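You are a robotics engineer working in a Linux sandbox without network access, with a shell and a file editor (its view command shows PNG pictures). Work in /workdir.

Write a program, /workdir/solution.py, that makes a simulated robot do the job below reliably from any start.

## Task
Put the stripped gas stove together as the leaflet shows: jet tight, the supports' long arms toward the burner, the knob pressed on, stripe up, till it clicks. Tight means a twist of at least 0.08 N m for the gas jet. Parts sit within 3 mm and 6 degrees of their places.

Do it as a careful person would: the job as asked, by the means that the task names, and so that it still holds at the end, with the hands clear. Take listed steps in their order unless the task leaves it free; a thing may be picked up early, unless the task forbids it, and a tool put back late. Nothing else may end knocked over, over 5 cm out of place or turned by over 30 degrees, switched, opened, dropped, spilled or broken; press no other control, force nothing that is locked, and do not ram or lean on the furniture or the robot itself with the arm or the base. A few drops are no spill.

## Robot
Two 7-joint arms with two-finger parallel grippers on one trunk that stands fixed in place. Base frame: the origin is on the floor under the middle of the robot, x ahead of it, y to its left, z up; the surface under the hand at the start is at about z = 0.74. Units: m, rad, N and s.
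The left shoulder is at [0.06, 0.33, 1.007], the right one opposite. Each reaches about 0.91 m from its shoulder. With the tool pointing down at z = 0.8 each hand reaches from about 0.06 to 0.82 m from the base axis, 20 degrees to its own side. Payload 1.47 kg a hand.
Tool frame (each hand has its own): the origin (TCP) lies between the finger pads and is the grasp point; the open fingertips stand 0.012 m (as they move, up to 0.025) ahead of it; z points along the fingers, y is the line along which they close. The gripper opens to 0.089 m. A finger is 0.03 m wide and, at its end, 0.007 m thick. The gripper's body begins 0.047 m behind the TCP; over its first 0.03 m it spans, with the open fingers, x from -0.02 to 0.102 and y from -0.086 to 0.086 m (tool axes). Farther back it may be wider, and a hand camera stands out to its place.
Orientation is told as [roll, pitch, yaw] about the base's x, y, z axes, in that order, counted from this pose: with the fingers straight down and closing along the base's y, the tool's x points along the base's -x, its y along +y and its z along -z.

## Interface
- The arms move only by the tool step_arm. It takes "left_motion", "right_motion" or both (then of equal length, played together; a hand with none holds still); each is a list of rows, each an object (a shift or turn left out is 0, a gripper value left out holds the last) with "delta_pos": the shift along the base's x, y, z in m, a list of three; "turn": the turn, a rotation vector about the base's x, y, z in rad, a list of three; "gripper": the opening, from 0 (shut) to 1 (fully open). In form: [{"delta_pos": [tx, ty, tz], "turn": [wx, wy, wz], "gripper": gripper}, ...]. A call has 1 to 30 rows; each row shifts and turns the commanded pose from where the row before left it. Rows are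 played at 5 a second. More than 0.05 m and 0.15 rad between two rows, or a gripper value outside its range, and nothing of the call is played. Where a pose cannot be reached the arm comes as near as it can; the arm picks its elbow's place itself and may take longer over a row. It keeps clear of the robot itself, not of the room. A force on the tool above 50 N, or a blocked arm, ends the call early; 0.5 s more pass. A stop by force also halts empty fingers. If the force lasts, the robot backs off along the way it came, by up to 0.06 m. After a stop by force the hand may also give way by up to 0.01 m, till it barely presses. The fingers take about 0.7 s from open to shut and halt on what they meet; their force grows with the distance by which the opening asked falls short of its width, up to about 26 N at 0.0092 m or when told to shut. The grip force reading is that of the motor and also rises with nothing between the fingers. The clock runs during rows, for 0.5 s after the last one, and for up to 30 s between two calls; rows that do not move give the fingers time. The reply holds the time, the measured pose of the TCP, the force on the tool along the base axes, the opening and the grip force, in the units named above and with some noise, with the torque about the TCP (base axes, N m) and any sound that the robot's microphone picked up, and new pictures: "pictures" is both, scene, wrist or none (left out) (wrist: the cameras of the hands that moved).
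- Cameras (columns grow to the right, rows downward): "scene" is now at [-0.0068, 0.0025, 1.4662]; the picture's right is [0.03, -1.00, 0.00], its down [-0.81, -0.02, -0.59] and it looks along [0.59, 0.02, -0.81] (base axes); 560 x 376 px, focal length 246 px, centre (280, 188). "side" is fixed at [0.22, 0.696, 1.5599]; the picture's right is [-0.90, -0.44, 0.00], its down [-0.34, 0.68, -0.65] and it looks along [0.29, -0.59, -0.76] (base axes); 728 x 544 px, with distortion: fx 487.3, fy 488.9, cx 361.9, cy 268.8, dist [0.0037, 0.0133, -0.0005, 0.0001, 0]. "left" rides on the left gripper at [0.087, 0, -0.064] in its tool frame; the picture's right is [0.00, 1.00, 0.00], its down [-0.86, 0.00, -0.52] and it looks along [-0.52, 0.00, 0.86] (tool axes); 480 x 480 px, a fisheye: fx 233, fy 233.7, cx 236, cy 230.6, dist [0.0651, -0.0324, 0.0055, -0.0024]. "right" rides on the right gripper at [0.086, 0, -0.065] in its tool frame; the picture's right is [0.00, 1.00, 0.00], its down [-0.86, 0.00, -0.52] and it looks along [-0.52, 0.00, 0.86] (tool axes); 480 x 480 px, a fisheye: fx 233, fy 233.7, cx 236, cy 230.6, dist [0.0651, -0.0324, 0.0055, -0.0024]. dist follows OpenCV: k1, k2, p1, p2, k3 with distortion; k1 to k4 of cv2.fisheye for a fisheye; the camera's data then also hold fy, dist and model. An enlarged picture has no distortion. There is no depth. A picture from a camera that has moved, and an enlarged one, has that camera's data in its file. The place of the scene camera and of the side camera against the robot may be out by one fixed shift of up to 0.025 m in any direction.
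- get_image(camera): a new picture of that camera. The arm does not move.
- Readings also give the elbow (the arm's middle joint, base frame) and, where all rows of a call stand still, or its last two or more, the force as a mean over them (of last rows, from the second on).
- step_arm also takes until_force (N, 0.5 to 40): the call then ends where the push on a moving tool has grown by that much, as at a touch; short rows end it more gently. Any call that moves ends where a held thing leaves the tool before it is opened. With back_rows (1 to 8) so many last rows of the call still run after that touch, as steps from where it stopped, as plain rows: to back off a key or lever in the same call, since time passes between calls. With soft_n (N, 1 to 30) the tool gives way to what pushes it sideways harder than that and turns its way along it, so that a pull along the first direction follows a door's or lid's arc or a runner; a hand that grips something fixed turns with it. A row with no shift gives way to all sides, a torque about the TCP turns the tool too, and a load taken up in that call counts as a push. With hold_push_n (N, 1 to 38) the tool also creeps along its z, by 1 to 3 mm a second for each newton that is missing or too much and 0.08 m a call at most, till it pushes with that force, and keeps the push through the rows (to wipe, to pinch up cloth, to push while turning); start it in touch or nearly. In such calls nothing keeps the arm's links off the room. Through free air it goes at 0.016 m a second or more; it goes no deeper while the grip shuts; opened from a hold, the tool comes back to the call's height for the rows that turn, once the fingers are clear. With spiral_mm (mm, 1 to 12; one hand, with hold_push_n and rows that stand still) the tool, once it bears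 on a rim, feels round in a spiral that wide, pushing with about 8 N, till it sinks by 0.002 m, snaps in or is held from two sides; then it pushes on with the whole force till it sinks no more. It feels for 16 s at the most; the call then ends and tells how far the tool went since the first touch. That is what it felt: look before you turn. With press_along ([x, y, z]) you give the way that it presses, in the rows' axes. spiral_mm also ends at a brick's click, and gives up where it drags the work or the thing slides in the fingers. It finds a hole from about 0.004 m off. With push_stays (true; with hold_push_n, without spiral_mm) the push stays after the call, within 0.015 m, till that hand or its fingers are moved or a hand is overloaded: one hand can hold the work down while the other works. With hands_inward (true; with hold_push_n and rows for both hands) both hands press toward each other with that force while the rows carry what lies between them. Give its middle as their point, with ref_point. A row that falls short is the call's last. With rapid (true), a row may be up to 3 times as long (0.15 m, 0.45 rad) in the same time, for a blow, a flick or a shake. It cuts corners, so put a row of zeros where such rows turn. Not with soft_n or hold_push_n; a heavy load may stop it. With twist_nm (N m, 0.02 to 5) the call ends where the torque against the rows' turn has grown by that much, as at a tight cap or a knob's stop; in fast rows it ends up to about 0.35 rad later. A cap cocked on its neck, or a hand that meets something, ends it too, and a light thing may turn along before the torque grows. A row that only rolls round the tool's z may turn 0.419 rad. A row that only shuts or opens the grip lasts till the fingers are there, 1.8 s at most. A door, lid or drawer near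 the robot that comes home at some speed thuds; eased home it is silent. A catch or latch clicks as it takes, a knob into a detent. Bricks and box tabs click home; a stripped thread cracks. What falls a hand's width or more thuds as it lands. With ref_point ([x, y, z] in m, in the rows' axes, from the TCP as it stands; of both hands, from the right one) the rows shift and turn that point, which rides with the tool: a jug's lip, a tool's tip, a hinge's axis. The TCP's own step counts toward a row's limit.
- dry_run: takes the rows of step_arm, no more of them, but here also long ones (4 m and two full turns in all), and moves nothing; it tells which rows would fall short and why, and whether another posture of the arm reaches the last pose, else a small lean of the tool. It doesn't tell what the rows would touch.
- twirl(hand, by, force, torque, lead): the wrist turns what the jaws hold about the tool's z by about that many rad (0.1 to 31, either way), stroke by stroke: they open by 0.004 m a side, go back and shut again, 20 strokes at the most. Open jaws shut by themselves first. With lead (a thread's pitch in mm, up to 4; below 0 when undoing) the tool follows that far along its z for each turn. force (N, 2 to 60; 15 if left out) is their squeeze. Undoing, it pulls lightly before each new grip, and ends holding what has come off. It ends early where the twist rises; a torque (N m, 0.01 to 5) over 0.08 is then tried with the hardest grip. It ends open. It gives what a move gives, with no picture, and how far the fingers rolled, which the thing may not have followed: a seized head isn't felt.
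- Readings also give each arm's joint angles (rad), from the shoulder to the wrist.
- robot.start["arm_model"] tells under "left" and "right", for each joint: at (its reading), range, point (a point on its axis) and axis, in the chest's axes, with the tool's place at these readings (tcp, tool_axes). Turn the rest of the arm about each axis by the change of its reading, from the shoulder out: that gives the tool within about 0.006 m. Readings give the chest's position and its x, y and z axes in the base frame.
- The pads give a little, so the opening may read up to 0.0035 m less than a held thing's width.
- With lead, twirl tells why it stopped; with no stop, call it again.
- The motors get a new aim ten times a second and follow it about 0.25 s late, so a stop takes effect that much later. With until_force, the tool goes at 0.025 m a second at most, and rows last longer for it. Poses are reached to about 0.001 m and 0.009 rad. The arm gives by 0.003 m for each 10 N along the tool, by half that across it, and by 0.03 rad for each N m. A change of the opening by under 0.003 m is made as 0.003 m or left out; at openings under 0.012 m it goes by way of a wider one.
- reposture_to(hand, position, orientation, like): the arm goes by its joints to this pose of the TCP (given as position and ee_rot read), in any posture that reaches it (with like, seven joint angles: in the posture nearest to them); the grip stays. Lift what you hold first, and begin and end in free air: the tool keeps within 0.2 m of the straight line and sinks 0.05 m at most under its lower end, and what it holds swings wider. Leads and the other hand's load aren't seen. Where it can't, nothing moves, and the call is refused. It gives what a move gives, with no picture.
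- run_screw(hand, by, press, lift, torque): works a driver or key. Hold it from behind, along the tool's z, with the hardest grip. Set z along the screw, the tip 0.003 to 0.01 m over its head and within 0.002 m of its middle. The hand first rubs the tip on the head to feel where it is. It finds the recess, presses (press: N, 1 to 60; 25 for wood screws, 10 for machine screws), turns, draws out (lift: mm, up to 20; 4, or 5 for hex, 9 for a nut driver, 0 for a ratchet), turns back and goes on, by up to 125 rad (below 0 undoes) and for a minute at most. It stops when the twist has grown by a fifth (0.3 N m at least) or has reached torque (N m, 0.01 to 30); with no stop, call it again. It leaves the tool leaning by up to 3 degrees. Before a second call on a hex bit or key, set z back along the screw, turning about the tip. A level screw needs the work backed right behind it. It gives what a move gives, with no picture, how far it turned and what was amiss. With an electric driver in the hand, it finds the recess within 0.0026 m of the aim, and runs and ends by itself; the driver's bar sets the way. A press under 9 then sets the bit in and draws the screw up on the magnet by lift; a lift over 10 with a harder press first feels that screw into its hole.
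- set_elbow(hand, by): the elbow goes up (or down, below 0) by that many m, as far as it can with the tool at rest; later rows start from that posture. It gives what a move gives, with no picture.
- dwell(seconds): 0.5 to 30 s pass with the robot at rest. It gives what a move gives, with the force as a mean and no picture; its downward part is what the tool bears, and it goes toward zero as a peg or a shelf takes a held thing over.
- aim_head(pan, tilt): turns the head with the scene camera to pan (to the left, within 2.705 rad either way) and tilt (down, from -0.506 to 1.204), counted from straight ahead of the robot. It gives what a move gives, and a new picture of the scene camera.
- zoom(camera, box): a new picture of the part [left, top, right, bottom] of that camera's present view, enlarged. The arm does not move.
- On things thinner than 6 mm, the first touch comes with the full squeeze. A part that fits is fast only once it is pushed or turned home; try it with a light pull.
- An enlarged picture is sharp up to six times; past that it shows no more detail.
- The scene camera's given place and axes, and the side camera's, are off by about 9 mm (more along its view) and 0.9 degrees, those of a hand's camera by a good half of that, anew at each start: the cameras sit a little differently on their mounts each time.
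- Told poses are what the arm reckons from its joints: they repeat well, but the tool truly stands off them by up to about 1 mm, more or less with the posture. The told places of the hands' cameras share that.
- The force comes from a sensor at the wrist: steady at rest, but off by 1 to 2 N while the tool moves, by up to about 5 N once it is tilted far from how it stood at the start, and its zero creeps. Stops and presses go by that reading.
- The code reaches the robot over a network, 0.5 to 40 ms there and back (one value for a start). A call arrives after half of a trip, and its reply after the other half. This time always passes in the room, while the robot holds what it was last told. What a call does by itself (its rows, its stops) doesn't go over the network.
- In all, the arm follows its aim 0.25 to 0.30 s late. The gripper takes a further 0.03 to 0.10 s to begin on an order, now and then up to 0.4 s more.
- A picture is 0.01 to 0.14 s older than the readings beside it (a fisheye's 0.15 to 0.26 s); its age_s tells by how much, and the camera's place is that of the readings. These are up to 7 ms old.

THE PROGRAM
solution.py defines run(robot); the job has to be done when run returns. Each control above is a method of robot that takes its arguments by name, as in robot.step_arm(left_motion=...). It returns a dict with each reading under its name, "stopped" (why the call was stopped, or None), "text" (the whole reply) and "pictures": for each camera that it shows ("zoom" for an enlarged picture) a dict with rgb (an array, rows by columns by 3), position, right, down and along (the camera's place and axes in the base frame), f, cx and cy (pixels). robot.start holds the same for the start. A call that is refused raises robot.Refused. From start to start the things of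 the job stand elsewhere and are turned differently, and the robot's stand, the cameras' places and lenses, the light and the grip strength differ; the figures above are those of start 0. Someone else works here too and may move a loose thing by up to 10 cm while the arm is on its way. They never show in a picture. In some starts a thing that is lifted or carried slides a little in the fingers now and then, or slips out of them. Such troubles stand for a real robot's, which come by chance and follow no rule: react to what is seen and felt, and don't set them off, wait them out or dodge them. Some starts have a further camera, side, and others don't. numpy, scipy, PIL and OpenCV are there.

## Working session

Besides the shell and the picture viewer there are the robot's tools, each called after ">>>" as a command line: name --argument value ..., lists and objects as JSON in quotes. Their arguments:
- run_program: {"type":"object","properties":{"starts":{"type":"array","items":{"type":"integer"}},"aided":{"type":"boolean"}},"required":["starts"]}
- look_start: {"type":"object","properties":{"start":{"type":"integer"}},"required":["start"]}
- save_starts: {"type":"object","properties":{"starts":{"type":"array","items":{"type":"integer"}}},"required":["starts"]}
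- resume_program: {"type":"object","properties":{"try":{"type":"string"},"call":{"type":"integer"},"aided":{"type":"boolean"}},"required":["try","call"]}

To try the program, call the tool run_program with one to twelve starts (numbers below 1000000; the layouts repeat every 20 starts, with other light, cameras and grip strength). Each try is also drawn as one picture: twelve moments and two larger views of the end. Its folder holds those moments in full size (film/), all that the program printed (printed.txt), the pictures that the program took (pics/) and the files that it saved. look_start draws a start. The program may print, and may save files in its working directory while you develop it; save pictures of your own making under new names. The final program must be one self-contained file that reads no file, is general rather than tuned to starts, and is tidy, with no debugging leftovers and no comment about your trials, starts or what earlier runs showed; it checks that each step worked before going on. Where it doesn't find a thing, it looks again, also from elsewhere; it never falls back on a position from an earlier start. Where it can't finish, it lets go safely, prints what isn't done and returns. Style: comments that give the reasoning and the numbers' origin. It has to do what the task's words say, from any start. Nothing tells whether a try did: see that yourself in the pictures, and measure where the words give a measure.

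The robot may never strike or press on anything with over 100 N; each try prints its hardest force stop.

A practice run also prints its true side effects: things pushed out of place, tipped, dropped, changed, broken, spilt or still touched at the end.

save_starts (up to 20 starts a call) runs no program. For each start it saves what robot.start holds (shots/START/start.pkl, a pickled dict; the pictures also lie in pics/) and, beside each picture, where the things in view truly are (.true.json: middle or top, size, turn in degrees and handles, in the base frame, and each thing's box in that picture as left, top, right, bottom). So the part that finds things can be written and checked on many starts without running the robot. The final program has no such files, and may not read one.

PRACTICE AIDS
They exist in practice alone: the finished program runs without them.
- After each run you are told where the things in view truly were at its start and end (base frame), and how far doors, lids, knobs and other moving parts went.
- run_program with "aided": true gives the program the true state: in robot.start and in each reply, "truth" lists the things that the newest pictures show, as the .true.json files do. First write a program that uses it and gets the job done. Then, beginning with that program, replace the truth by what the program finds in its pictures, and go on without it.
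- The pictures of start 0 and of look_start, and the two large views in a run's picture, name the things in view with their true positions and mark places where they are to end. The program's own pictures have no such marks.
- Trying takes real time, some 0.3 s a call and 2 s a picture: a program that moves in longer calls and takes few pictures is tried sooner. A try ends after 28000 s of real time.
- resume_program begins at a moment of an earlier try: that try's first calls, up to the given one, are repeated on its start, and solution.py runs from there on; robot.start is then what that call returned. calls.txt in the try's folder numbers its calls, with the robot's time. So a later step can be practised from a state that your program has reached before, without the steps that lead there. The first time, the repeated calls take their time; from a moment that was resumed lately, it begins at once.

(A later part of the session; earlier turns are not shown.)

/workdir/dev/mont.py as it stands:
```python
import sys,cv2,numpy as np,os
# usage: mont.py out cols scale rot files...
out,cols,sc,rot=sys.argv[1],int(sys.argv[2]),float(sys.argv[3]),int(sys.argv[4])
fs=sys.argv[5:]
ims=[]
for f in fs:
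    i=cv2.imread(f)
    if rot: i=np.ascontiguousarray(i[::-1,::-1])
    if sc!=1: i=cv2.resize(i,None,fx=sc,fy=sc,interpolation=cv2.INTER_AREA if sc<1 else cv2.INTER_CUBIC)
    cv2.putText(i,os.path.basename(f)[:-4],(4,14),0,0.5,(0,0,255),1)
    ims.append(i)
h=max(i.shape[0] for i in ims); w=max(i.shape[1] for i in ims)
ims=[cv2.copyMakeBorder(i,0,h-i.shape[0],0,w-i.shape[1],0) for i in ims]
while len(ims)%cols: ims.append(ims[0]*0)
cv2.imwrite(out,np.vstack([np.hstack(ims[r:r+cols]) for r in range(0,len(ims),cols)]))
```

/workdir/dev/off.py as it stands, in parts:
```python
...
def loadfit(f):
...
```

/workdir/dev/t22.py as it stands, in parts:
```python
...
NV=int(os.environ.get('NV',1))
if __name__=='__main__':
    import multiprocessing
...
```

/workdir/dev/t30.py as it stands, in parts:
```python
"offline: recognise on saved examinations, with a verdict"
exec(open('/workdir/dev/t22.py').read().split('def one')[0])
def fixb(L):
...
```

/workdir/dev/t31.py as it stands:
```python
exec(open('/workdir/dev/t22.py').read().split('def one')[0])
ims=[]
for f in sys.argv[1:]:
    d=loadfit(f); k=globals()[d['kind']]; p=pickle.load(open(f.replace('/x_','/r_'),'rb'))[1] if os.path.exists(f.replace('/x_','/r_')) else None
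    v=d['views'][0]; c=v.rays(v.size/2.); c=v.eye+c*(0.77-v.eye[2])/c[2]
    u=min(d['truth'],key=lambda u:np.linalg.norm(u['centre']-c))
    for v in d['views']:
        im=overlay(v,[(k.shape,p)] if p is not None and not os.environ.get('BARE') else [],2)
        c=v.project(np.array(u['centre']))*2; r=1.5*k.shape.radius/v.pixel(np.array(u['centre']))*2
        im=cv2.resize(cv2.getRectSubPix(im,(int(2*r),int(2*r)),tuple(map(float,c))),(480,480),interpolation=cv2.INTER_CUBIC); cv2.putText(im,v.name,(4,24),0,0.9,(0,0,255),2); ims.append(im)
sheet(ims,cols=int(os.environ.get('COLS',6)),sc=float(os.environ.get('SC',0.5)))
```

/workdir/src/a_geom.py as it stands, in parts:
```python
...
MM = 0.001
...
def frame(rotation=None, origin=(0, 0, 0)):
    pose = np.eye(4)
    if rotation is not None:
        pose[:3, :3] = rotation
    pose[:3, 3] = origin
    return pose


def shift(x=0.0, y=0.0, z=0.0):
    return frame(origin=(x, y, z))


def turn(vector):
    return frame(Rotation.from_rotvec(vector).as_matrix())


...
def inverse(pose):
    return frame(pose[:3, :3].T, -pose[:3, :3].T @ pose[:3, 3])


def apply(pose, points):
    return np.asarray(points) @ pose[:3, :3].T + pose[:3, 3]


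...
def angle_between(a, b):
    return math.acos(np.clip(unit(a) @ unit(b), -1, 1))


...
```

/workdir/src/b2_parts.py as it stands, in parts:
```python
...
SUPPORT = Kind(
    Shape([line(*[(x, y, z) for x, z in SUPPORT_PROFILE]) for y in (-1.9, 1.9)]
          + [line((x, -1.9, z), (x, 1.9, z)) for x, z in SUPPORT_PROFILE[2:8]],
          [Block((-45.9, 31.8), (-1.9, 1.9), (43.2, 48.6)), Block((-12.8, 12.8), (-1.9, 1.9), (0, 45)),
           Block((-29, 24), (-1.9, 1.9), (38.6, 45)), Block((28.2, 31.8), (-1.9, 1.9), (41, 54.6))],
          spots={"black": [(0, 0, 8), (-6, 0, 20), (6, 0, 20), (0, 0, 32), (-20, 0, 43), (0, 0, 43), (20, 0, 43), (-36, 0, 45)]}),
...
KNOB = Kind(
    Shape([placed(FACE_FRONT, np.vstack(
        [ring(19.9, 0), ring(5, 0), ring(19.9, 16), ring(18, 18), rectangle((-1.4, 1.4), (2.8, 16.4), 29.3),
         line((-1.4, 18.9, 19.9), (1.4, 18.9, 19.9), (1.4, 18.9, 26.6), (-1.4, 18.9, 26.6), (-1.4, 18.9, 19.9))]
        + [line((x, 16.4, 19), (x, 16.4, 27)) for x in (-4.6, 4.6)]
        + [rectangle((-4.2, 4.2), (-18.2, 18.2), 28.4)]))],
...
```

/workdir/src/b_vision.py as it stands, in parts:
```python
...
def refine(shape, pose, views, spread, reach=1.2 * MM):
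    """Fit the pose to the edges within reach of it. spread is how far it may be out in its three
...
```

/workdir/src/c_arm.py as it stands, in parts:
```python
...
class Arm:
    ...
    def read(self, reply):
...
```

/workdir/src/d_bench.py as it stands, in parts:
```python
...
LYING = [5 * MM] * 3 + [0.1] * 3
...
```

View /workdir/view/m.png

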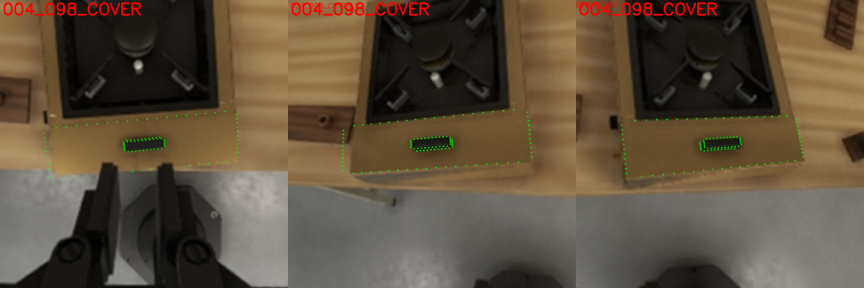

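```bash
cd /workdir; sed -n '924,945p' runs/030_start2004/calls.txt | cut -c1-220; sed -n '/^\[926/,$p' runs/030_start2004/log.txt | cut -c1-200 | grep -v END | head -30
```

```text
924 1381.0 s dwell
925 1381.9 s step_arm
926 1382.9 s dwell
927 1384.0 s dwell
928 1385.3 s step_arm
929 1386.4 s step_arm
930 1387.4 s dwell
931 1387.4 s get_image
932 1387.5 s get_image
933 1387.5 s get_image
934 1391.7 s step_arm
935 1392.4 s step_arm
936 1393.9 s step_arm
937 1394.9 s dwell
938 1395.9 s dwell
939 1399.5 s step_arm
940 1401.2 s reposture_to
941 1401.9 s step_arm
942 1402.9 s dwell
943 1402.9 s get_image
944 1403.0 s get_image
945 1403.0 s get_image
[926 1383] !!! TROUBLE Lost("the fingers didn't close on the cover") [('left', array([443.8, 169. , 846.9]), 0.0608), ('right', array([ 299.9, -449.5, 1080.2]), 0.072)]
[928 1385]   grip 72.8 -> 73.3 F [-1.  -0.1 -0.2]
[933 1387]      now stripped gas stove[0.581, 0.136, 0.779] y-175.0 t0 z[0.74, 0.818]
[933 1387]      now spark igniter[0.562, 0.128, 0.794] y-140.0 t0 z[0.762, 0.827]
[933 1387]      now drip pan[0.603, 0.133, 0.807] y-175.0 t0 z[0.793, 0.82]
[933 1387]      now burner cup[0.603, 0.132, 0.795] y173.0 t0 z[0.77, 0.821]
[933 1387]      now burner crown[0.604, 0.132, 0.823] y-132.0 t0 z[0.815, 0.831]
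[933 1387]      now burner cap[0.605, 0.132, 0.833] y-47.0 t0 z[0.825, 0.842]
[933 1387]      now canister bay cover[0.451, 0.118, 0.823] y5.0 t0 z[0.81, 0.836]
[933 1387]      now pan support[0.539, 0.187, 0.823] y140.0 t0 z[0.796, 0.851]
[933 1387]      now pan support[0.658, 0.197, 0.823] y49.0 t0 z[0.796, 0.851]
[933 1387]      now pan support[0.549, 0.069, 0.823] y-130.0 t0 z[0.796, 0.851]
[933 1387]      now pan support[0.667, 0.079, 0.823] y-40.0 t0 z[0.796, 0.851]
[933 1387]      now gas jet[0.603, 0.132, 0.779] y-45.0 t0 z[0.77, 0.788]
[933 1387]      now gas knob[0.474, -0.197, 0.768] y-72.0 t90 z[0.749, 0.788]
[933 1387]      now burner parts board[0.526, 0.438, 0.753] y-94.0 t0 z[0.74, 0.766]
[933 1387]      now knob rest[0.479, -0.195, 0.746] y-72.0 t0 z[0.74, 0.753]
[940 1401] reposture_to {'hand': 'left'} | 
[942 1403] travel left [ 299.8  500.2 1079.7] q [-0.94 -0.97  0.02  2.6   0.45  1.22 -1.02] err 0.4
```

```bash
cd /workdir; f() { cut -c1-${W:-200} runs/$1/log.txt | grep -v "reposture\|     now\|step_arm\|vantage\|twirl\|  lean\|END\|travel.*1080\|travel.*1079\|_PAN 0.[89]\|_STOVE 0.[89]" | awk -F'[][ ]' -v a=$2 -v b=$3 '$2>=a && $2<=b'; }; declare -f f > dev/f.sh; grep "TROUBLE\|DROP" runs/030_start1003/log.txt | cut -c1-120; f 030_start1003 90 150
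```

```text
[105 110] !!! TROUBLE Lost('the fingers met something on their way to the jet') [('left', array([382.3, 434.3, 786.5]), 
[154 180] DROP jet (397.9 466.1 827.0 | -0.2 0.2 -25.1)
[156 183] !!! TROUBLE Lost('the jet slipped from the fingers') [('left', array([398.6, 466.7, 855.5]), 0.0), ('right', a
[333 533] DROP cup (702.8 -305.0 844.7 | -0.0 0.1 11.0)
[335 535] !!! TROUBLE Lost('the cup slipped from the fingers') [('left', array([ 300.3,  499.9, 1080. ]), 0.0629), ('rig
[390 622] !!! TROUBLE Lost('the right hand has no free way') [('left', array([ 300.1,  499.9, 1079.8]), 0.0629), ('right
[578 927] DROP support (577.7 -35.6 884.9 | 11.4 0.1 -149.0)
[580 929] !!! TROUBLE Lost('the support slipped from the fingers') [('left', array([ 299.6,  499.5, 1079.5]), 0.0701), (
[850 1345] !!! TROUBLE Lost('the cover slipped from the fingers') [('left', array([ 586.9, -100.9,  808.3]), 0.0031), ('
[952 1493] DROP knob (374.2 11.8 802.8 | -0.2 -0.0 -89.7)
[954 1495] !!! TROUBLE Lost('the knob slipped from the fingers') [('left', array([339. ,  12.1, 820.6]), 0.0), ('right',
[91 95] travel left [537.6 159.1 828.5] q [ 0.33  0.31  0.01  2.07 -0.01  0.77 -0.96] err 0.3
[93 95]  fit 026_STOVE 0.78 (537.0 161.5 739.8 | -0.0 0.0 -89.6) d [ 0.52 -0.2   0.46] T [0.531, 0.14, 0.779] y-90.0 t0 z0.74
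[94 97]   grip 28.0 -> 27.6 F [ 0.2 -0.2  0.3]
[97 102] travel left [343.4 392.8 846.7] q [-0.01 -0.44 -0.23  2.83 -0.14  0.74 -0.9 ] err 0.7
[101 105] travel left [382.7 431.9 845.6] q [-0.01 -0.25 -0.3   2.68 -0.12  0.7  -1.  ] err 0.5
[102 105]  fit 027_JET 0.85 (381.9 433.8 747.8 | -0.0 0.0 -0.0) d [-0.11  0.1  -0.23] T [0.382, 0.434, 0.757] y-84.0 t0 z0.748
[104 109]   press True (6, 0.004) short [-0.    0.36 10.53] F [ 0.  -0.1  0.3] M [0.02 0.   0.  ]
[105 110] !!! TROUBLE Lost('the fingers met something on their way to the jet') [('left', array([382.3, 434.3, 786.5]), 0.0276), ('right', array([ 300.2, -449.9, 1079.6]), 0.0887)]
[107 112]   grip 39.6 -> 39.7 F [ 0.4 -0.2  0.3]
[133 142]  examine 029_JET 1.20 (397.3 464.7 748.3 | 1.4 0.4 -25.1) 10s [([0.397, 0.466, 0.757], 0)]
[133 142] found jet (397.3 464.7 748.3 | 1.4 0.4 -25.1) 0.9315068493150684
[133 142] ===== jet
[136 159] travel left [536.8 160.1 828.6] q [ 0.03  0.32  0.32  2.08 -0.14  0.76 -0.86] err 0.9
[139 161]   grip 28.0 -> 27.6 F [ 0.4 -0.4  0.1]
[142 167] travel left [352.6 430.6 846.1] q [-0.35 -0.35  0.03  2.78 -0.02  0.71 -1.27] err 0.6
[146 170] travel left [397.5 461.9 845.6] q [-0.36 -0.16  0.    2.6  -0.04  0.69 -1.29] err 0.7
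[147 170]  fit 031_JET 0.82 (396.7 466.3 747.9 | -0.1 0.1 -25.1) d [ 0.1  -0.38  0.21] T [0.397, 0.466, 0.757] y-86.0 t0 z0.748
[149 174]   press False (6, 0.004) short [-0.08  0.37  0.75] F [ 0.5 -0.9  0.5] M [0.13 0.07 0.01]
```

```bash
cd /workdir; . dev/f.sh; f 030_start1003 333 450; echo; f 030_start1003 578 660
```

```text
[333 533] DROP cup (702.8 -305.0 844.7 | -0.0 0.1 11.0)
[335 535] !!! TROUBLE Lost('the cup slipped from the fingers') [('left', array([ 300.3,  499.9, 1080. ]), 0.0629), ('right', array([ 699.7, -307.1,  904.1]), 0.0)]
[338 538]   grip 12.0 -> 12.1 F [-0.4 -0.8 -0.2]
[370 578]  examine 050_CUP 1.16 (696.5 -300.8 750.2 | -28.7 -53.3 -50.9) 14s [([0.685, -0.283, 0.764], 59)]
[370 578] found cup (696.5 -300.8 750.2 | -28.7 -53.3 -50.9) 0.8461538461538461
[370 578] ===== cup
[373 602] travel right [539.6 152.4 889.6] q [0.52 0.71 0.26 1.35 0.17 0.97 1.92] err 0.4
[375 602]  fit 051_PAN 0.75 (537.6 160.2 792.4 | -0.0 -0.1 -89.8) d [ 0.05  0.52 -0.91] T [0.537, 0.161, 0.807] y-90.0 t0 z0.793
[376 603]   grip 68.0 -> 67.9 F [-0.5 -0.7 -0.2]
[379 609] travel right [ 612.9 -257.1  853.4] q [ 0.48  0.42 -0.14  1.94 -0.84  0.9   1.68] err 0.9
[383 612] travel right [ 653.6 -221.5  841. ] q [ 0.49  0.59 -0.12  1.71 -0.78  0.97  1.65] err 0.1
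[384 612]  fit 052_CUP 0.77 (697.4 -301.4 750.4 | -28.7 -53.6 -50.8) d [0.17 0.03 0.9 ] T [0.685, -0.283, 0.764] y-139.0 t59 z0.723
[386 616]   press False (6, 0.004) short [0.51 0.01 0.06] F [-0.7 -0.7 -0.2] M [ 0.08 -0.12  0.12]
[388 619]   grip 46.0 -> 54.2 F [-0.7 -0.8 -0.1]
[390 622]   press False (15, 0.004) short [-0.09 -0.5   0.08] F [-0.6 -0.7 -1.2] M [ 0.06 -0.1   0.1 ]
[390 622] !!! TROUBLE Lost('the right hand has no free way') [('left', array([ 300.1,  499.9, 1079.8]), 0.0629), ('right', array([ 673.3, -262.7,  816.8]), 0.0542)]
[393 629]   press False (8, 0.002) short [-0.1  0.1  1.3] F [-0.6 -0.5 -1.2] M [ 0.05 -0.11  0.1 ]
[396 633] travel right [ 690.2 -299.6  818.5] q [ 0.37  0.67 -0.18  1.68 -0.8   0.83  1.56] err 0.7
[398 641]   press True (4,) short [ 0.    0.3  13.18] F [-0.6 -0.7  0.3] M [ 0.03 -0.12  0.1 ]
[399 642]   grip 68.0 -> 67.9 F [-0.5 -0.5  0. ]
[432 684]  examine 054_CUP 1.16 (713.3 -342.1 751.4 | -28.5 -67.0 -47.5) 14s [([0.699, -0.324, 0.761], 71)]
[432 684] found cup (713.3 -342.1 751.4 | -28.5 -67.0 -47.5) 0.8461538461538461
[432 684] ===== cup
[435 707] travel right [537.9 148.7 888.1] q [0.45 0.59 0.31 1.62 0.39 0.66 1.96] err 0.5
[437 707]  fit 055_PAN 0.66 (537.4 160.4 792.6 | -0.0 -0.1 -89.8) d [-0.3   0.75 -0.59] T [0.537, 0.161, 0.807] y-90.0 t0 z0.793
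[438 708]   grip 68.0 -> 67.9 F [-0.4 -0.6  0.1]
[441 714] travel right [ 619.2 -300.6  843. ] q [ 0.46  0.4  -0.23  2.03 -0.97  0.74  1.76] err 0.5
[445 717] travel right [ 659.1 -263.4  833.2] q [ 0.47  0.55 -0.2   1.83 -0.88  0.79  1.71] err 0.1
[446 717]  fit 056_CUP 0.76 (714.0 -343.4 751.4 | -28.0 -67.5 -48.2) d [-0.01  0.11  1.29] T [0.699, -0.324, 0.761] y-140.0 t71 z0.727
[448 722]   press False (6, 0.004) short [0.69 0.27 0.77] F [-0.8 -0.5 -0.1] M [ 0.07 -0.12  0.13]
[450 724]   grip 46.0 -> 55.5 F [-0.7 -0.7 -0.1]

[578 927] DROP support (577.7 -35.6 884.9 | 11.4 0.1 -149.0)
[580 929] !!! TROUBLE Lost('the support slipped from the fingers') [('left', array([ 299.6,  499.5, 1079.5]), 0.0701), ('right', array([574.1, -35. , 937.5]), 0.0)]
[583 932]   grip 12.0 -> 12.1 F [-0.3 -0.7  0.3]
[614 974]  examine 075_SUPPORT 0.49 (557.6 -140.2 740.4 | 69.8 -10.4 -1.2) 12s [([0.547, -0.169, 0.745], 85), ([0.582, -0.223, 0.775], 0), ([0.622, -0.223, 0.775], 0), ([0.66, -0.222, 0.776], 4)]
[627 999]  examine 076_SUPPORT 0.79 (556.5 -142.8 742.8 | 85.2 -9.3 0.0) 14s [([0.547, -0.169, 0.745], 85), ([0.582, -0.223, 0.775], 0), ([0.622, -0.223, 0.775], 0), ([0.66, -0.222, 0.776], 4)]
[627 999] found support (556.5 -142.8 742.8 | 85.2 -9.3 0.0) 0.0
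[627 999] ===== support
[627 999]   relay ('right', 25.6, np.float64(21.2), '(0.0 23.3 20.0 | 69.3 69.3 -69.3)', 'meet', '(513.0 -139.3 790.7 | 0.0 -68.9 -166.3)', 77.7, np.float64(9.6))
[635 1036] travel left [477.3 178.5 884.3] q [-0.2   0.03  0.55  2.27 -0.02  0.85 -1.98] err 0.4
[638 1038]   grip 33.6 -> 34.1 F [-0.4 -1.4  0.5]
[645 1054] travel right [ 490.5 -149.   831.1] q [ 0.06  0.18  0.38  2.28 -0.3   0.66 -0.8 ] err 0.3
[649 1057] travel right [ 545.2 -155.   836.7] q [ 0.05  0.3   0.35  2.09 -0.33  0.73 -0.85] err 0.5
[650 1057]  fit 078_SUPPORT 0.77 (556.2 -142.9 743.7 | 85.8 -8.4 -0.3) d [-0.36  0.51  0.9 ] T [0.547, -0.169, 0.745] y-5.0 t85 z0.736
[652 1061]   press False (6, 0.004) short [-0.2   0.27 -0.31] F [-0.5 -0.8  0.3] M [ 0.13 -0.07  0.05]
[653 1063]   press True (3,) short [-0.29 -0.04  1.97] F [-1.  -0.9  0.8] M [ 0.14 -0.15  0.04]
[656 1066]   grip 15.6 -> 26.0 F [-1.1 -0.8  0.5]
[658 1069]   press False (15, 0.004) short [ 0.31 -0.01 -0.31] F [-0.7 -0.7 -0.1] M [ 0.11 -0.11  0.02]
```

```bash
cd /workdir; . dev/f.sh; grep "TROUBLE\|DROP" runs/030_start3006/log.txt | cut -c1-100; W=170 f 030_start3006 440 800
```

```text
[180 317] DROP drip pan (580.0 555.5 774.9 | -0.1 0.0 -79.6)
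[182 320] !!! TROUBLE Lost('the drip pan slipped from the fingers') [('left', array([579.3, 554.8, 8
[399 632] DROP support (619.5 -95.8 874.6 | 9.1 0.1 -101.9)
[401 633] !!! TROUBLE Lost('the support slipped from the fingers') [('left', array([616.2, -91.8, 92
[564 923] !!! TROUBLE Lost("the support doesn't go in") [('left', array([473.5, 323.4, 881.3]), 0.00
[680 1119] DROP support (670.6 205.1 855.2 | 2.8 6.0 11.3)
[682 1121] !!! TROUBLE Lost('the support slipped from the fingers') [('left', array([669.1, 202.6, 9
[721 1178] !!! TROUBLE Lost("the fingers didn't close on the support") [('left', array([698.4, 191.6
[754 1239] !!! TROUBLE Lost('no hand can bring the support from there to its place') [('left', array
[793 1298] !!! TROUBLE Lost('no hand can bring the support from there to its place') [('left', array
[854 1400] DROP support (666.1 -90.9 845.6 | 0.0 0.5 -92.3)
[856 1402] !!! TROUBLE Lost('the support slipped from the fingers') [('left', array([ 300.2,  500.3,
[442 704]   grip 11.8 -> 11.2 F [ 0.6 -0.3  0.9]
[450 720] travel right [576.7  34.3 873.9] q [0.59 0.66 0.01 1.38 0.04 1.13 2.17] err 0.4
[454 723] travel right [631.4  33.7 871.3] q [0.55 0.86 0.   1.04 0.04 1.26 2.14] err 0.4
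[455 723]  fit 057_SUPPORT 0.62 (628.2 34.3 797.0 | 121.8 -124.8 3.4) d [-0.18 -0.54  0.43] T [0.628, 0.025, 0.772] y86.0 t180 z0.744
[457 729]   press False (6, 0.004) short [0.85 0.44 0.7 ] F [ 0.4 -0.2  1.3] M [-0.04  0.06  0.04]
[459 731]   grip -6.2 -> 4.0 F [ 0.5 -0.2  1.4]
[461 734]   press False (15, 0.004) short [0.13 0.32 1.05] F [ 0.6 -0.4  0.6] M [0.   0.09 0.04]
[465 743] travel right [519.1 -34.9 927.9] q [ 0.12  0.48 -0.01  2.14  1.71  1.54  1.04] err 0.6
[466 744]   grip 17.8 -> 18.0 F [ 0.  -0.4  0.2]
[469 750] travel left [466.6  93.7 947.3] q [-0.15  0.3   0.13  2.35  1.56  1.58 -2.13] err 0.6
[473 753] travel left [514.3  94.1 920.5] q [-0.18  0.49  0.16  2.17  1.54  1.54 -2.12] err 0.4
[474 753]  fit 058_SUPPORT 0.57 (515.8 -31.2 921.2 | -65.5 98.3 89.3) d [ 1.53  0.53 -0.31] T [0.514, -0.004, 0.918] y14.0 t96 z0.88
[476 758]   press False (6, 0.004) short [-0.03 -0.46  0.32] F [-1.4 -2.1 -1.1] M [-0.19  0.02  0.26]
[478 760]   grip -6.2 -> 4.0 F [-1.  -2.  -1.4]
[480 762]   grip 11.8 -> 12.0 F [1.  0.1 1.3]
[489 782] travel left [474.7 321.  881.3] q [-0.    0.03  0.07  2.25 -0.13  1.   -0.63] err 0.4
[492 789]   press True (4,) short [ 0.31  0.13 19.9 ] F [-0.2  0.   0.3] M [ 0.   -0.07 -0.02]
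[493 791]   press True (7,) short [ 0.51  0.13 19.9 ] F [-0.1  0.   0.2] M [-0.02 -0.08 -0.02]
[497 798]   press True (4,) short [ 0.95  0.4  20.68] F [-0.1  0.   0.5] M [-0.01 -0.07 -0.02]
[498 800]   press True (7,) short [ 1.65 -0.   20.68] F [-0.6  0.2  0.8] M [-0.04 -0.05 -0.02]
[502 808]   press True (4,) short [ 1.21 -0.27 19.6 ] F [0.  0.  0.7] M [-0.04 -0.07 -0.01]
[503 809]   press True (7,) short [ 1.51 -0.37 19.6 ] F [0.1 0.4 0.6] M [-0.03 -0.07 -0.01]
[507 817]   press True (4,) short [ 0.61  0.04 19.8 ] F [-0.1  0.   0.3] M [ 0.   -0.04 -0.02]
[508 819]   press True (7,) short [ 0.81  0.04 19.8 ] F [-0.3  0.1  0.2] M [ 0.   -0.09 -0.02]
[512 827]   press True (4,) short [ 0.61 -0.17 19.9 ] F [-0.1 -0.1  0.3] M [ 0.01 -0.08 -0.02]
[513 828]   press True (7,) short [ 0.91 -0.17 19.9 ] F [-0.3  0.3  0.7] M [ 0.02 -0.05 -0.02]
[517 836]   press True (4,) short [ 0.51  0.03 19.91] F [-0.1 -0.2  0.5] M [ 0.03 -0.06 -0.02]
[518 838]   press True (7,) short [ 1.01 -0.27 19.81] F [-0.1 -0.2  0.5] M [ 0.01 -0.06 -0.02]
[522 846]   press True (4,) short [ 0.32  0.53 20.01] F [-0.1  0.1  0.5] M [-0.02 -0.04 -0.02]
[523 847]   press True (7,) short [ 0.42  0.43 19.91] F [-0.3  0.2  0.7] M [-0.02 -0.03 -0.02]
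[527 855]   press True (4,) short [ 0.22  0.85 19.7 ] F [-0.3  0.3  0.1] M [ 0.06 -0.01 -0.02]
[528 857]   press True (7,) short [ 0.22  1.55 18.1 ] F [-0.5  0.7  0.1] M [-0.01  0.   -0.01]
[532 864]   press True (4,) short [ 0.11  0.34 20.69] F [-0.2  0.2  0.6] M [-0.03 -0.08 -0.02]
[533 866]   press True (7,) short [ 1.11  0.54 19.69] F [-0.1  0.3  1. ] M [ 0.01 -0.05 -0.01]
[537 874]   press True (4,) short [ 0.3   0.44 20.8 ] F [-0.2  0.1  0.5] M [-0.01 -0.08 -0.02]
[538 875]   press True (7,) short [ 0.3   0.64 20.2 ] F [ 0.1  0.5 -0.3] M [ 0.04 -0.08 -0.02]
[542 883]   press True (4,) short [ 0.61  0.13 19.4 ] F [0.1 0.  0.4] M [-0.01 -0.05 -0.02]
[543 885]   press True (7,) short [ 0.91 -0.17 19.4 ] F [-0.1 -0.1  0.5] M [ 0.01 -0.07 -0.02]
[547 892]   press True (4,) short [ 0.71  0.02 19.71] F [-0.3 -0.2  0.2] M [ 0.03 -0.07 -0.02]
[548 894]   press True (7,) short [ 0.91 -0.08 19.71] F [ 0.1 -0.1  0.3] M [ 0.02 -0.03 -0.01]
[552 902]   press True (4,) short [ 0.61  0.03 20.71] F [ 0.1 -0.1 -0.1] M [ 0.   -0.05 -0.02]
[553 904]   press True (7,) short [ 1.41 -0.07 20.71] F [-0.3  0.3  0.8] M [ 0.02 -0.05 -0.01]
[557 911]   press True (4,) short [ 0.53  0.23 20.71] F [ 0.  -0.3  0. ] M [ 0.05 -0.06 -0.02]
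[558 913]   press True (7,) short [ 0.73  0.13 20.71] F [0.2 0.1 0. ] M [ 0.01 -0.03 -0.01]
[562 920]   press True (4,) short [ 0.62 -0.07 19.5 ] F [-0.4  0.4  0.1] M [-0.03  0.01 -0.01]
[563 922]   press True (7,) short [ 0.42  0.03 19.2 ] F [-0.1  0.5 -0.4] M [-0.02  0.01 -0.01]
[564 923] !!! TROUBLE Lost("the support doesn't go in") [('left', array([473.5, 323.4, 881.3]), 0.004), ('right', array([ 299.8, -449.6, 1079.8]), 0.012)]
[567 929]   press False (8, 0.002) short [0.32 0.35 0.4 ] F [-0.2 -0.1 -0.6] M [ 0.03 -0.04 -0.02]
[570 935] travel left [ 479.9 -180.3  822.1] q [ 0.76  1.05  0.26  0.85 -0.2   1.44  0.17] err 0.3
[571 942]   press True (4,) short [-0.25 -0.25 15.48] F [-0.1  0.2  0.1] M [-0.03 -0.03 -0.02]
[572 943]   grip 17.8 -> 18.0 F [-0.3 -0.2 -0.2]
[601 978]  examine 060_SUPPORT 1.08 (480.2 -181.8 740.7 | -0.2 0.4 -45.2) 14s [([0.476, -0.177, 0.767], 0), ([0.646, -0.161, 0.775], 0), ([0.686, -0.156, 0.775], 0), ([0.
[601 978] found support (480.2 -181.8 740.7 | -0.2 0.4 -45.2) 0.0
[601 978] ===== support
[609 1011] travel left [472.3 323.4 882.7] q [-0.02 -0.07  0.03  2.38  0.01  0.84  2.37] err 1.0
[612 1012]   grip 17.8 -> 18.0 F [-0.1 -0.1  0.1]
[617 1024] travel left [ 442.2 -220.1  863.5] q [ 0.95  0.81  0.02  1.15 -0.    1.19  0.17] err 0.4
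[621 1027] travel left [ 481.3 -181.8  863.4] q [0.87 0.78 0.01 1.21 0.   1.16 0.09] err 0.2
[622 1027]  fit 062_SUPPORT 0.90 (480.0 -181.0 738.3 | 0.2 -0.0 -44.7) d [0.46 0.06 0.22] T [0.476, -0.177, 0.767] y-45.0 t0 z0.74
[624 1032]   press False (6, 0.004) short [-0.45  0.29  0.35] F [-0.1 -0.2  0.2] M [ 0.04 -0.02  0.  ]
[626 1034]   grip -6.2 -> 4.0 F [-0.2 -0.2  0.3]
[628 1037]   press False (15, 0.004) short [-0.18 -0.31  0.47] F [-0.2  0.  -0.4] M [ 0.   -0.04 -0.01]
[633 1050] travel left [473.  323.7 882.5] q [ 0.03 -0.07 -0.02  2.38 -0.01  0.84  2.38] err 0.6
[636 1057]   press True (4,) short [ 0.53 -0.21 19.42] F [0.  0.1 0.2] M [ 0.   -0.02 -0.01]
[637 1059]   press True (7,) short [ 0.53 -0.11 19.42] F [ 0.1 -0.1  0.5] M [0.02 0.01 0.  ]
[641 1064]   press True (4,) short [ 0.36  0.06 32.41] F [0.  0.  0.4] M [ 0.01 -0.01 -0.01]
[642 1066]   press True (7,) short [ 0.76 -0.04 32.41] F [-0.1 -0.1  0.6] M [ 0.01 -0.02 -0.01]
[646 1074]   press True (4,) short [ 0.03  0.09 19.42] F [ 0.2 -0.2  0.6] M [ 0.04  0.01 -0.01]
[647 1076]   press True (7,) short [ 0.33  0.49 19.32] F [-0.2  0.   0.8] M [ 0.06 -0.01 -0.01]
[647 1076]   seated support (-0.2 -0.4 14.3 | 0.1 0.3 0.2)
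[648 1076]   grip 17.8 -> 18.0 F [0.2 0.  0.5]
[652 1080] travel left [473.1 322.9 931.2] q [ 0.03 -0.14 -0.01  2.3   0.    0.98  2.38] err 0.3
[656 1083] travel left [511.4 362.3 931.5] q [-0.02 -0.01 -0.06  2.16  0.01  1.    2.29] err 0.4
[657 1083]  fit 063_SUPPORT 0.88 (471.3 323.6 794.8 | 0.1 0.1 135.6) d [-0.36  0.25  0.62] T [0.477, 0.319, 0.823] y135.0 t0 z0.796
[657 1083]  fit 064_SUPPORT 0.87 (471.4 323.8 795.0 | -0.1 0.0 135.7) d [0.15 0.12 0.21] T [0.477, 0.319, 0.823] y135.0 t0 z0.796
[657 1083]   result support (0.9 0.5 0.6 | -0.0 0.0 0.4)
[657 1083] ===== support
[660 1092] travel left [555.1 277.8 929.9] q [ 0.12  0.02  0.08  2.2  -0.42  0.78  1.27] err 0.3
[663 1093]   grip 17.8 -> 18.0 F [ 0.2 -0.1 -0.1]
[667 1102] travel left [ 588.4 -141.7  865.1] q [ 0.64  0.75  0.04  1.33  0.29  0.83 -0.96] err 0.3
[671 1105] travel left [ 642.7 -134.8  864.7] q [ 0.58  0.94  0.04  1.02  0.28  0.97 -0.98] err 0.7
[672 1105]  fit 066_SUPPORT 0.74 (646.0 -167.2 746.6 | -0.0 0.0 -83.5) d [ 0.21 -0.28 -1.39] T [0.646, -0.161, 0.775] y-83.0 t0 z0.748
[674 1109]   press False (6, 0.004) short [ 0.83 -0.44 -0.69] F [ 0.  -0.3  0.4] M [0.07 0.01 0.  ]
[676 1110]  fit 067_SUPPORT 0.92 (646.5 -167.1 746.5 | 0.0 -0.0 -83.3) d [ 0.5   0.15 -0.1 ] T [0.646, -0.161, 0.775] y-83.0 t0 z0.748
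[677 1111]   grip -6.2 -> 4.0 F [-0.2 -0.7  0.2]
[679 1114]   press False (15, 0.004) short [0.16 0.13 0.35] F [ 0.1 -0.5 -0.5] M [0.07 0.01 0.  ]
[680 1119] DROP support (670.6 205.1 855.2 | 2.8 6.0 11.3)
[682 1121] !!! TROUBLE Lost('the support slipped from the fingers') [('left', array([669.1, 202.6, 905.9]), 0.0), ('right', array([ 300.4, -450.1, 1080.4]), 0.012)]
[684 1123]   grip 12.0 -> 12.0 F [ 0.4 -0.3  0.2]
[707 1144]  examine 069_SUPPORT 1.04 (689.9 189.4 738.8 | 65.1 71.0 74.2) 13s [([0.477, 0.319, 0.823], 0), ([0.718, 0.186, 0.742], 90), ([0.686, -0.156, 0.775], 0), ([0.7
[707 1144] found support (689.9 189.4 738.8 | 65.1 71.0 74.2) 0.0
[707 1144] ===== support
[707 1144]   relay None
[708 1162]   grip 33.6 -> 34.0 F [ 0.6 -0.4  0.2]
[711 1167] travel left [698.5 135.4 832.6] q [ 0.22  0.79  0.13  1.29 -0.12  1.02  0.45] err 0.5
[715 1170] travel left [693.7 189.5 832.4] q [ 0.13  0.72  0.12  1.42 -0.11  0.96  0.37] err 0.3
[716 1170]  fit 070_SUPPORT 0.57 (689.0 190.4 742.3 | 68.4 74.9 71.5) d [-0.23  0.36 -0.54] T [0.718, 0.186, 0.742] y95.0 t90 z0.74
[718 1174]   press False (6, 0.004) short [-0.35  0.42  0.87] F [-0.8  0.   1.7] M [ 0.01 -0.23  0.  ]
[720 1177]   grip 15.6 -> 15.6 F [-0.2 -0.6  3.3]
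[721 1178] !!! TROUBLE Lost("the fingers didn't close on the support") [('left', array([698.4, 191.6, 768.2]), 0.0156), ('right', array([ 300.3, -450.1, 1080.4]), 0.012)]
[723 1180]   grip 27.6 -> 27.6 F [-0.4 -0.6  4.2]
[731 1188] travel left [ 434.7  260.2 1077.3] q [ 0.12 -0.73  0.1   2.53 -0.05  0.84  0.24] err 2.8
[736 1192] travel left [ 556.3  316.1 1078.5] q [ 0.08 -0.31 -0.04  2.24 -0.05  0.7   0.06] err 1.6
[746 1201]  examine 072_SUPPORT 1.10 (689.5 193.8 736.3 | 65.0 71.6 74.3) 12s [([0.477, 0.319, 0.823], 0), ([0.717, 0.191, 0.742], 90), ([0.686, -0.156, 0.775], 0), ([0.7
[746 1201] found support (689.5 193.8 736.3 | 65.0 71.6 74.3) 0.0
[746 1201] ===== support
[746 1201]   relay None
[747 1222]   grip 0.0 -> 0.0 F [ 0.5 -0.6  0. ]
[750 1229] travel left [732.6 199.1 784.4] q [ 0.2   0.98 -0.    1.09  0.    1.08  1.76] err 0.4
[751 1233]   press True (2,) short [ 0.43  0.11 14.35] F [0.3 0.  0.9] M [0.01 0.   0.  ]
[753 1238]   press False (7, 0.002) short [ 0.39 -0.66  1.6 ] F [ 0.6 -1.5  3.3] M [ 0.02 -0.04  0.  ]
[754 1239] !!! TROUBLE Lost('no hand can bring the support from there to its place') [('left', array([724.3, 227.5, 814.6]), 0.0), ('right', array([ 300.4, -450.1, 1080.4
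[776 1261]  examine 074_SUPPORT 1.09 (680.0 221.7 741.2 | 67.5 73.7 72.0) 12s [([0.477, 0.319, 0.823], 0), ([0.708, 0.218, 0.742], 90), ([0.686, -0.156, 0.775], 0), ([0.7
[776 1261] found support (680.0 221.7 741.2 | 67.5 73.7 72.0) 0.0
[776 1261] ===== support
[776 1261]   relay None
[777 1278]   grip 33.6 -> 34.0 F [ 0.5 -0.6 -0.1]
[780 1283] travel left [697.8 168.9 833.8] q [ 0.19  0.8   0.08  1.26 -0.05  1.1   0.36] err 0.6
[784 1286] travel left [693.8 223.6 833.8] q [ 0.11  0.74  0.07  1.36 -0.04  1.06  0.27] err 0.5
[785 1286]  fit 075_SUPPORT 0.74 (680.0 222.6 740.3 | 65.7 73.2 72.5) d [ 0.65 -0.44  0.51] T [0.708, 0.218, 0.742] y95.0 t90 z0.74
[787 1290]   press False (6, 0.004) short [ 0.15  0.21 -0.34] F [ 0.3 -0.2  0.1] M [0.05 0.04 0.01]
[788 1292]   press True (3,) short [-0.52  0.05  3.59] F [ 0.  -0.3  0.7] M [0.07 0.05 0.01]
[791 1295]   grip 15.6 -> 26.0 F [0.4 0.2 0.9]
[793 1298]   press False (15, 0.004) short [-0.09  0.14  0.28] F [-0.1 -0.2 -0.3] M [ 0.04 -0.01  0.  ]
[793 1298] !!! TROUBLE Lost('no hand can bring the support from there to its place') [('left', array([691.5, 224.1, 794.2]), 0.026), ('right', array([ 300.3, -450.1, 1080
[796 1304]   press False (8, 0.002) short [-0.4  0.   0.6] F [-0.1  0.  -0.7] M [ 0.01 -0.01  0.  ]
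[799 1311] travel left [ 479.7 -210.3  796.7] q [ 0.83  0.93  0.14  1.15 -0.12  1.04  1.05] err 0.7
```

```bash
cd /workdir; python3 dev/mont.py view/m.png 3 0.6 0 runs/030_start3006/o_070_* runs/030_start3006/o_075_* runs/030_start3006/o_058_*; python3 -c "
import cv2;print(cv2.imread('/workdir/view/m.png').shape)"
```

```text
(576, 864, 3)
```

View /workdir/view/m.png

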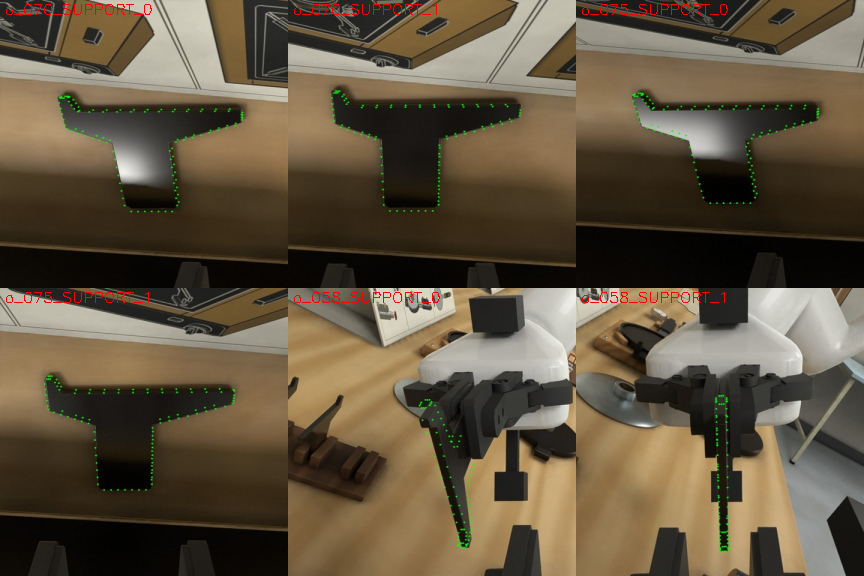

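```bash
cd /workdir; export OMP_NUM_THREADS=1; grep -n "def loadfit" -A16 dev/off.py | cut -c1-220; cat > dev/t34.py <<'E'
"offline: polishing lying fits"
exec(open('/workdir/dev/t22.py').read().split('def one')[0])
def polish(shape,pose,views,reach,rounds=2):
    best=refine(shape,pose,views,LYING,reach)
    for _ in range(rounds):
        pose=best[0]; pivot=frame(origin=apply(pose,shape.middle))
        jolts=[shift(*(s*2.5*MM*a)) for a in (X,Y,Z) for s in(-1,1)]+[turn(s*a*3*MM/shape.radius) for a in (X,Y,Z) for s in(-1,1)]
        new=max([refine(shape,pivot@j@inverse(pivot)@pose,views,LYING,reach) for j in jolts],key=lambda e:e[1])
        if new[1]<best[1]+0.01: break
        best=new
    return best
def one(f):
    d=loadfit(f)
    if not np.allclose(d['spread'],LYING) or not d['truth'] or len(d['views'])<2: return
    k=globals()[d['kind']]; V=d['views']; reach=d['a'][0]
    def err(p,sh):
        m=apply(p,k.shape.middle); u=min(d['truth'],key=lambda u:np.linalg.norm(u['centre']-m)); ax=-p[:3,1] if k is KNOB else p[:3,2]
        return '%.2f %s t%.0f/%s'%(sh,((m-u['centre'])*1e3).round(),math.degrees(angle_between(ax,Z)),u['tilt'])+(' n%.0f'%math.degrees(math.acos(abs(p[2,1]))) if k is SUPPORT else '')
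    t0=time.time(); b=polish(k.shape,d['pose'],V,reach)
    print(f[5:].replace('_start',':')[:-4],err(*refine(k.shape,d['pose'],V,LYING,reach)),'|',err(*b),'%.1fs'%(time.time()-t0),flush=True)
if __name__=='__main__':
    import multiprocessing
    fs=[f for a in sys.argv[1:] for f in sorted(glob.glob(a))]
    with multiprocessing.get_context('fork').Pool(2) as P: P.map(one,fs,1)
E
python3 dev/t34.py 'runs/030*/f_*.pkl' 'runs/029_start5016/f_*SUPP*.pkl' 2>&1 | cut -c1-150
```

```text
121:def loadfit(f):
122-    n,pose,p,spread,a,k,vs,tr=pickle.load(open(f,'rb')); views=[]
123-    for png,cam,fo,c,cov,valid in vs:
124-        bl=[]
125-        for bp,h,co in cov:
126-            b=Block((0,1),(0,1),(0,1)); b.pose,b.half,b.corner=bp,h,co; bl.append(b)
127-        v=View(cv2.imdecode(png,1),cam,fo,c,bl); v.valid=np.unpackbits(valid)[:v.valid.size].reshape(v.valid.shape).astype(bool); v.name=f.split('/')[-2][-3:]+f.split('/')[-1][1:-4]; views.append(v)
128-    return dict(kind=n,start=pose,pose=p,views=views,truth=tr,spread=spread,a=a)
030:1003/f_031_JET 0.82 [-0.  0. -0.] t0/0 | 0.84 [-0.  0. -0.] t0/0 0.9s
030:1003/f_035_JET 0.86 [-1.  0. -1.] t0/0 | 0.88 [-1.  0. -1.] t0/0 0.9s
030:1003/f_052_CUP 0.76 [ 0. -0. -0.] t59/59 | 0.76 [ 0. -0. -0.] t59/59 0.7s
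030:1003/f_056_CUP 0.77 [-0. -1. -1.] t71/71 | 0.77 [-0. -1. -1.] t71/71 0.7s
030:1003/f_079_SUPPORT 0.84 [0. 1. 0.] t46/47 n44 | 0.84 [0. 1. 0.] t46/47 n44 0.5s
030:1003/f_078_SUPPORT 0.79 [-1. -0.  0.] t86/85 n6 | 0.79 [-1. -0.  0.] t86/85 n6 0.5s
030:1003/f_112_KNOB 0.67 [-0. -1. -0.] t90/90 | 0.67 [-0. -1. -0.] t90/90 0.6s
030:1003/f_103_COVER 0.80 [2. 1. 4.] t0/0 | 0.82 [2. 1. 4.] t0/0 1.6s
030:2004/f_032_IGNITER 0.89 [-1.  0. -3.] t0/0 | 0.90 [-1.  0. -3.] t0/0 1.0s
030:2004/f_052_CROWN 0.68 [-1.  0. -1.] t0/0 | 0.72 [-1.  0. -1.] t0/0 1.0s
030:2004/f_062_CAP 0.88 [-0.  0. -1.] t0/0 | 0.92 [-0.  0. -1.] t0/0 0.9s
030:2004/f_071_SUPPORT 0.76 [-1.  1. -0.] t1/0 n90 | 0.76 [-1.  1. -0.] t1/0 n90 0.5s
030:2004/f_104_COVER 0.68 [0. 2. 0.] t169/0 | 0.68 [0. 2. 0.] t169/0 0.9s
030:2004/f_100_COVER 0.64 [ 0. -2.  1.] t173/0 | 0.66 [ 0. -2.  1.] t173/0 1.7s
030:3006/f_057_SUPPORT 0.61 [-1. 14. -3.] t174/180 n88 | 0.61 [-1. 14. -3.] t174/180 n88 0.5s
030:3006/f_032_PAN 0.86 [-1. -0. -1.] t0/0 | 0.86 [-1. -0. -1.] t0/0 1.6s
030:3006/f_058_SUPPORT 0.57 [1. 1. 5.] t100/96 n60 | 0.59 [2. 0. 5.] t97/96 n59 0.9s
030:3006/f_062_SUPPORT 0.90 [-1.  1. -1.] t0/0 n90 | 0.90 [-1.  1. -1.] t0/0 n90 0.4s
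030:3006/f_075_SUPPORT 0.76 [-0. -0. -1.] t90/90 n1 | 0.76 [-0. -0. -1.] t90/90 n1 0.5s
030:3006/f_070_SUPPORT 0.58 [-1. -0. -1.] t92/90 n2 | 0.76 [-0. -0. -2.] t90/90 n1 0.9s
030:3006/f_084_SUPPORT 0.84 [-1.  0.  1.] t1/0 n90 | 0.85 [-1.  0.  0.] t0/0 n90 0.8s
030:4017/f_065_CAP 0.84 [ 0. -1. -1.] t0/0 | 0.84 [ 0. -1. -1.] t0/0 0.5s
030:4017/f_045_CUP 0.93 [0. 1. 0.] t0/0 | 0.95 [0. 1. 0.] t0/0 1.1s
030:4017/f_103_KNOB 0.75 [-1.  0.  1.] t21/21 | 0.75 [-1.  0.  1.] t21/21 0.6s
030:4017/f_104_KNOB 0.60 [-0. -0. -0.] t51/52 | 0.60 [-0. -0. -0.] t51/52 0.5s
030:4017/f_094_COVER 0.77 [-1.  1.  4.] t0/0 | 0.78 [-1.  1.  4.] t0/0 1.6s
029:5016/f_064_SUPPORT 0.80 [0. 0. 1.] t0/0 n90 | 0.83 [0. 0. 1.] t1/0 n90 0.8s
029:5016/f_073_SUPPORT 0.77 [-0. -1. -1.] t1/0 n89 | 0.81 [-0. -0. -1.] t1/0 n89 0.8s
029:5016/f_082_SUPPORT 0.94 [ 1.  1. -1.] t90/90 n0 | 0.94 [ 1.  1. -1.] t90/90 n0 0.4s
029:5016/f_083_SUPPORT 0.84 [ 1.  0. -0.] t53/53 n52 | 0.85 [ 1.  0. -0.] t53/53 n52 0.8s
```

```bash
cd /workdir; export OMP_NUM_THREADS=1; . dev/f.sh; W=150 f 030_start3006 399 442; python3 dev/t30.py 'runs/030_start3006/x_05*'; SC=0.6 COLS=3 python3 dev/t31.py runs/030_start3006/x_05*.pkl; cp view/m.png view/a.png; python3 dev/mont.py view/m.png 3 0.6 0 runs/030_start3006/o_057_*; python3 -c "
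import cv2,numpy as np
a=cv2.imread('/workdir/view/a.png');b=cv2.imread('/workdir/view/m.png');b=cv2.copyMakeBorder(b,0,0,0,a.shape[1]-b.shape[1],0);cv2.imwrite('/workdir/view/m.png',np.vstack([a,b]))"
```

```text
[399 632] DROP support (619.5 -95.8 874.6 | 9.1 0.1 -101.9)
[401 633] !!! TROUBLE Lost('the support slipped from the fingers') [('left', array([616.2, -91.8, 926.8]), 0.0), ('right', array([ 300.1, -449.6, 1080
[403 636]   grip 12.0 -> 12.0 F [-0.4 -0.3  0.5]
[431 669]  examine 055_SUPPORT 0.61 (628.4 37.0 794.8 | 117.9 -120.1 11.4) 13s [([0.628, 0.025, 0.772], 180), ([0.646, -0.161, 0.775], 0), ([0.686, -0
[431 669] found support (628.4 37.0 794.8 | 117.9 -120.1 11.4) 0.0
[431 669] ===== support
[431 669]   relay ('right', 3.8, np.float64(0.9), '(3.2 0.0 -6.1 | 0.0 -15.0 0.0)', 'meet', '(519.5 -28.2 929.2 | -64.1 99.2 87.4)', 3.8, np.float64(0
[439 702] travel left [515.6 280.8 881.7] q [ 0.13  0.17  0.02  2.07 -0.12  1.05 -0.56] err 0.4
[442 704]   grip 11.8 -> 11.2 F [ 0.6 -0.3  0.9]
030:3006/x_055_SUPPORT 0.61 WRONG off 116 err [-1. 13. -5.] tilt 166/180 | 0.61/0.49@0 0.55/0.60@6 12s
```

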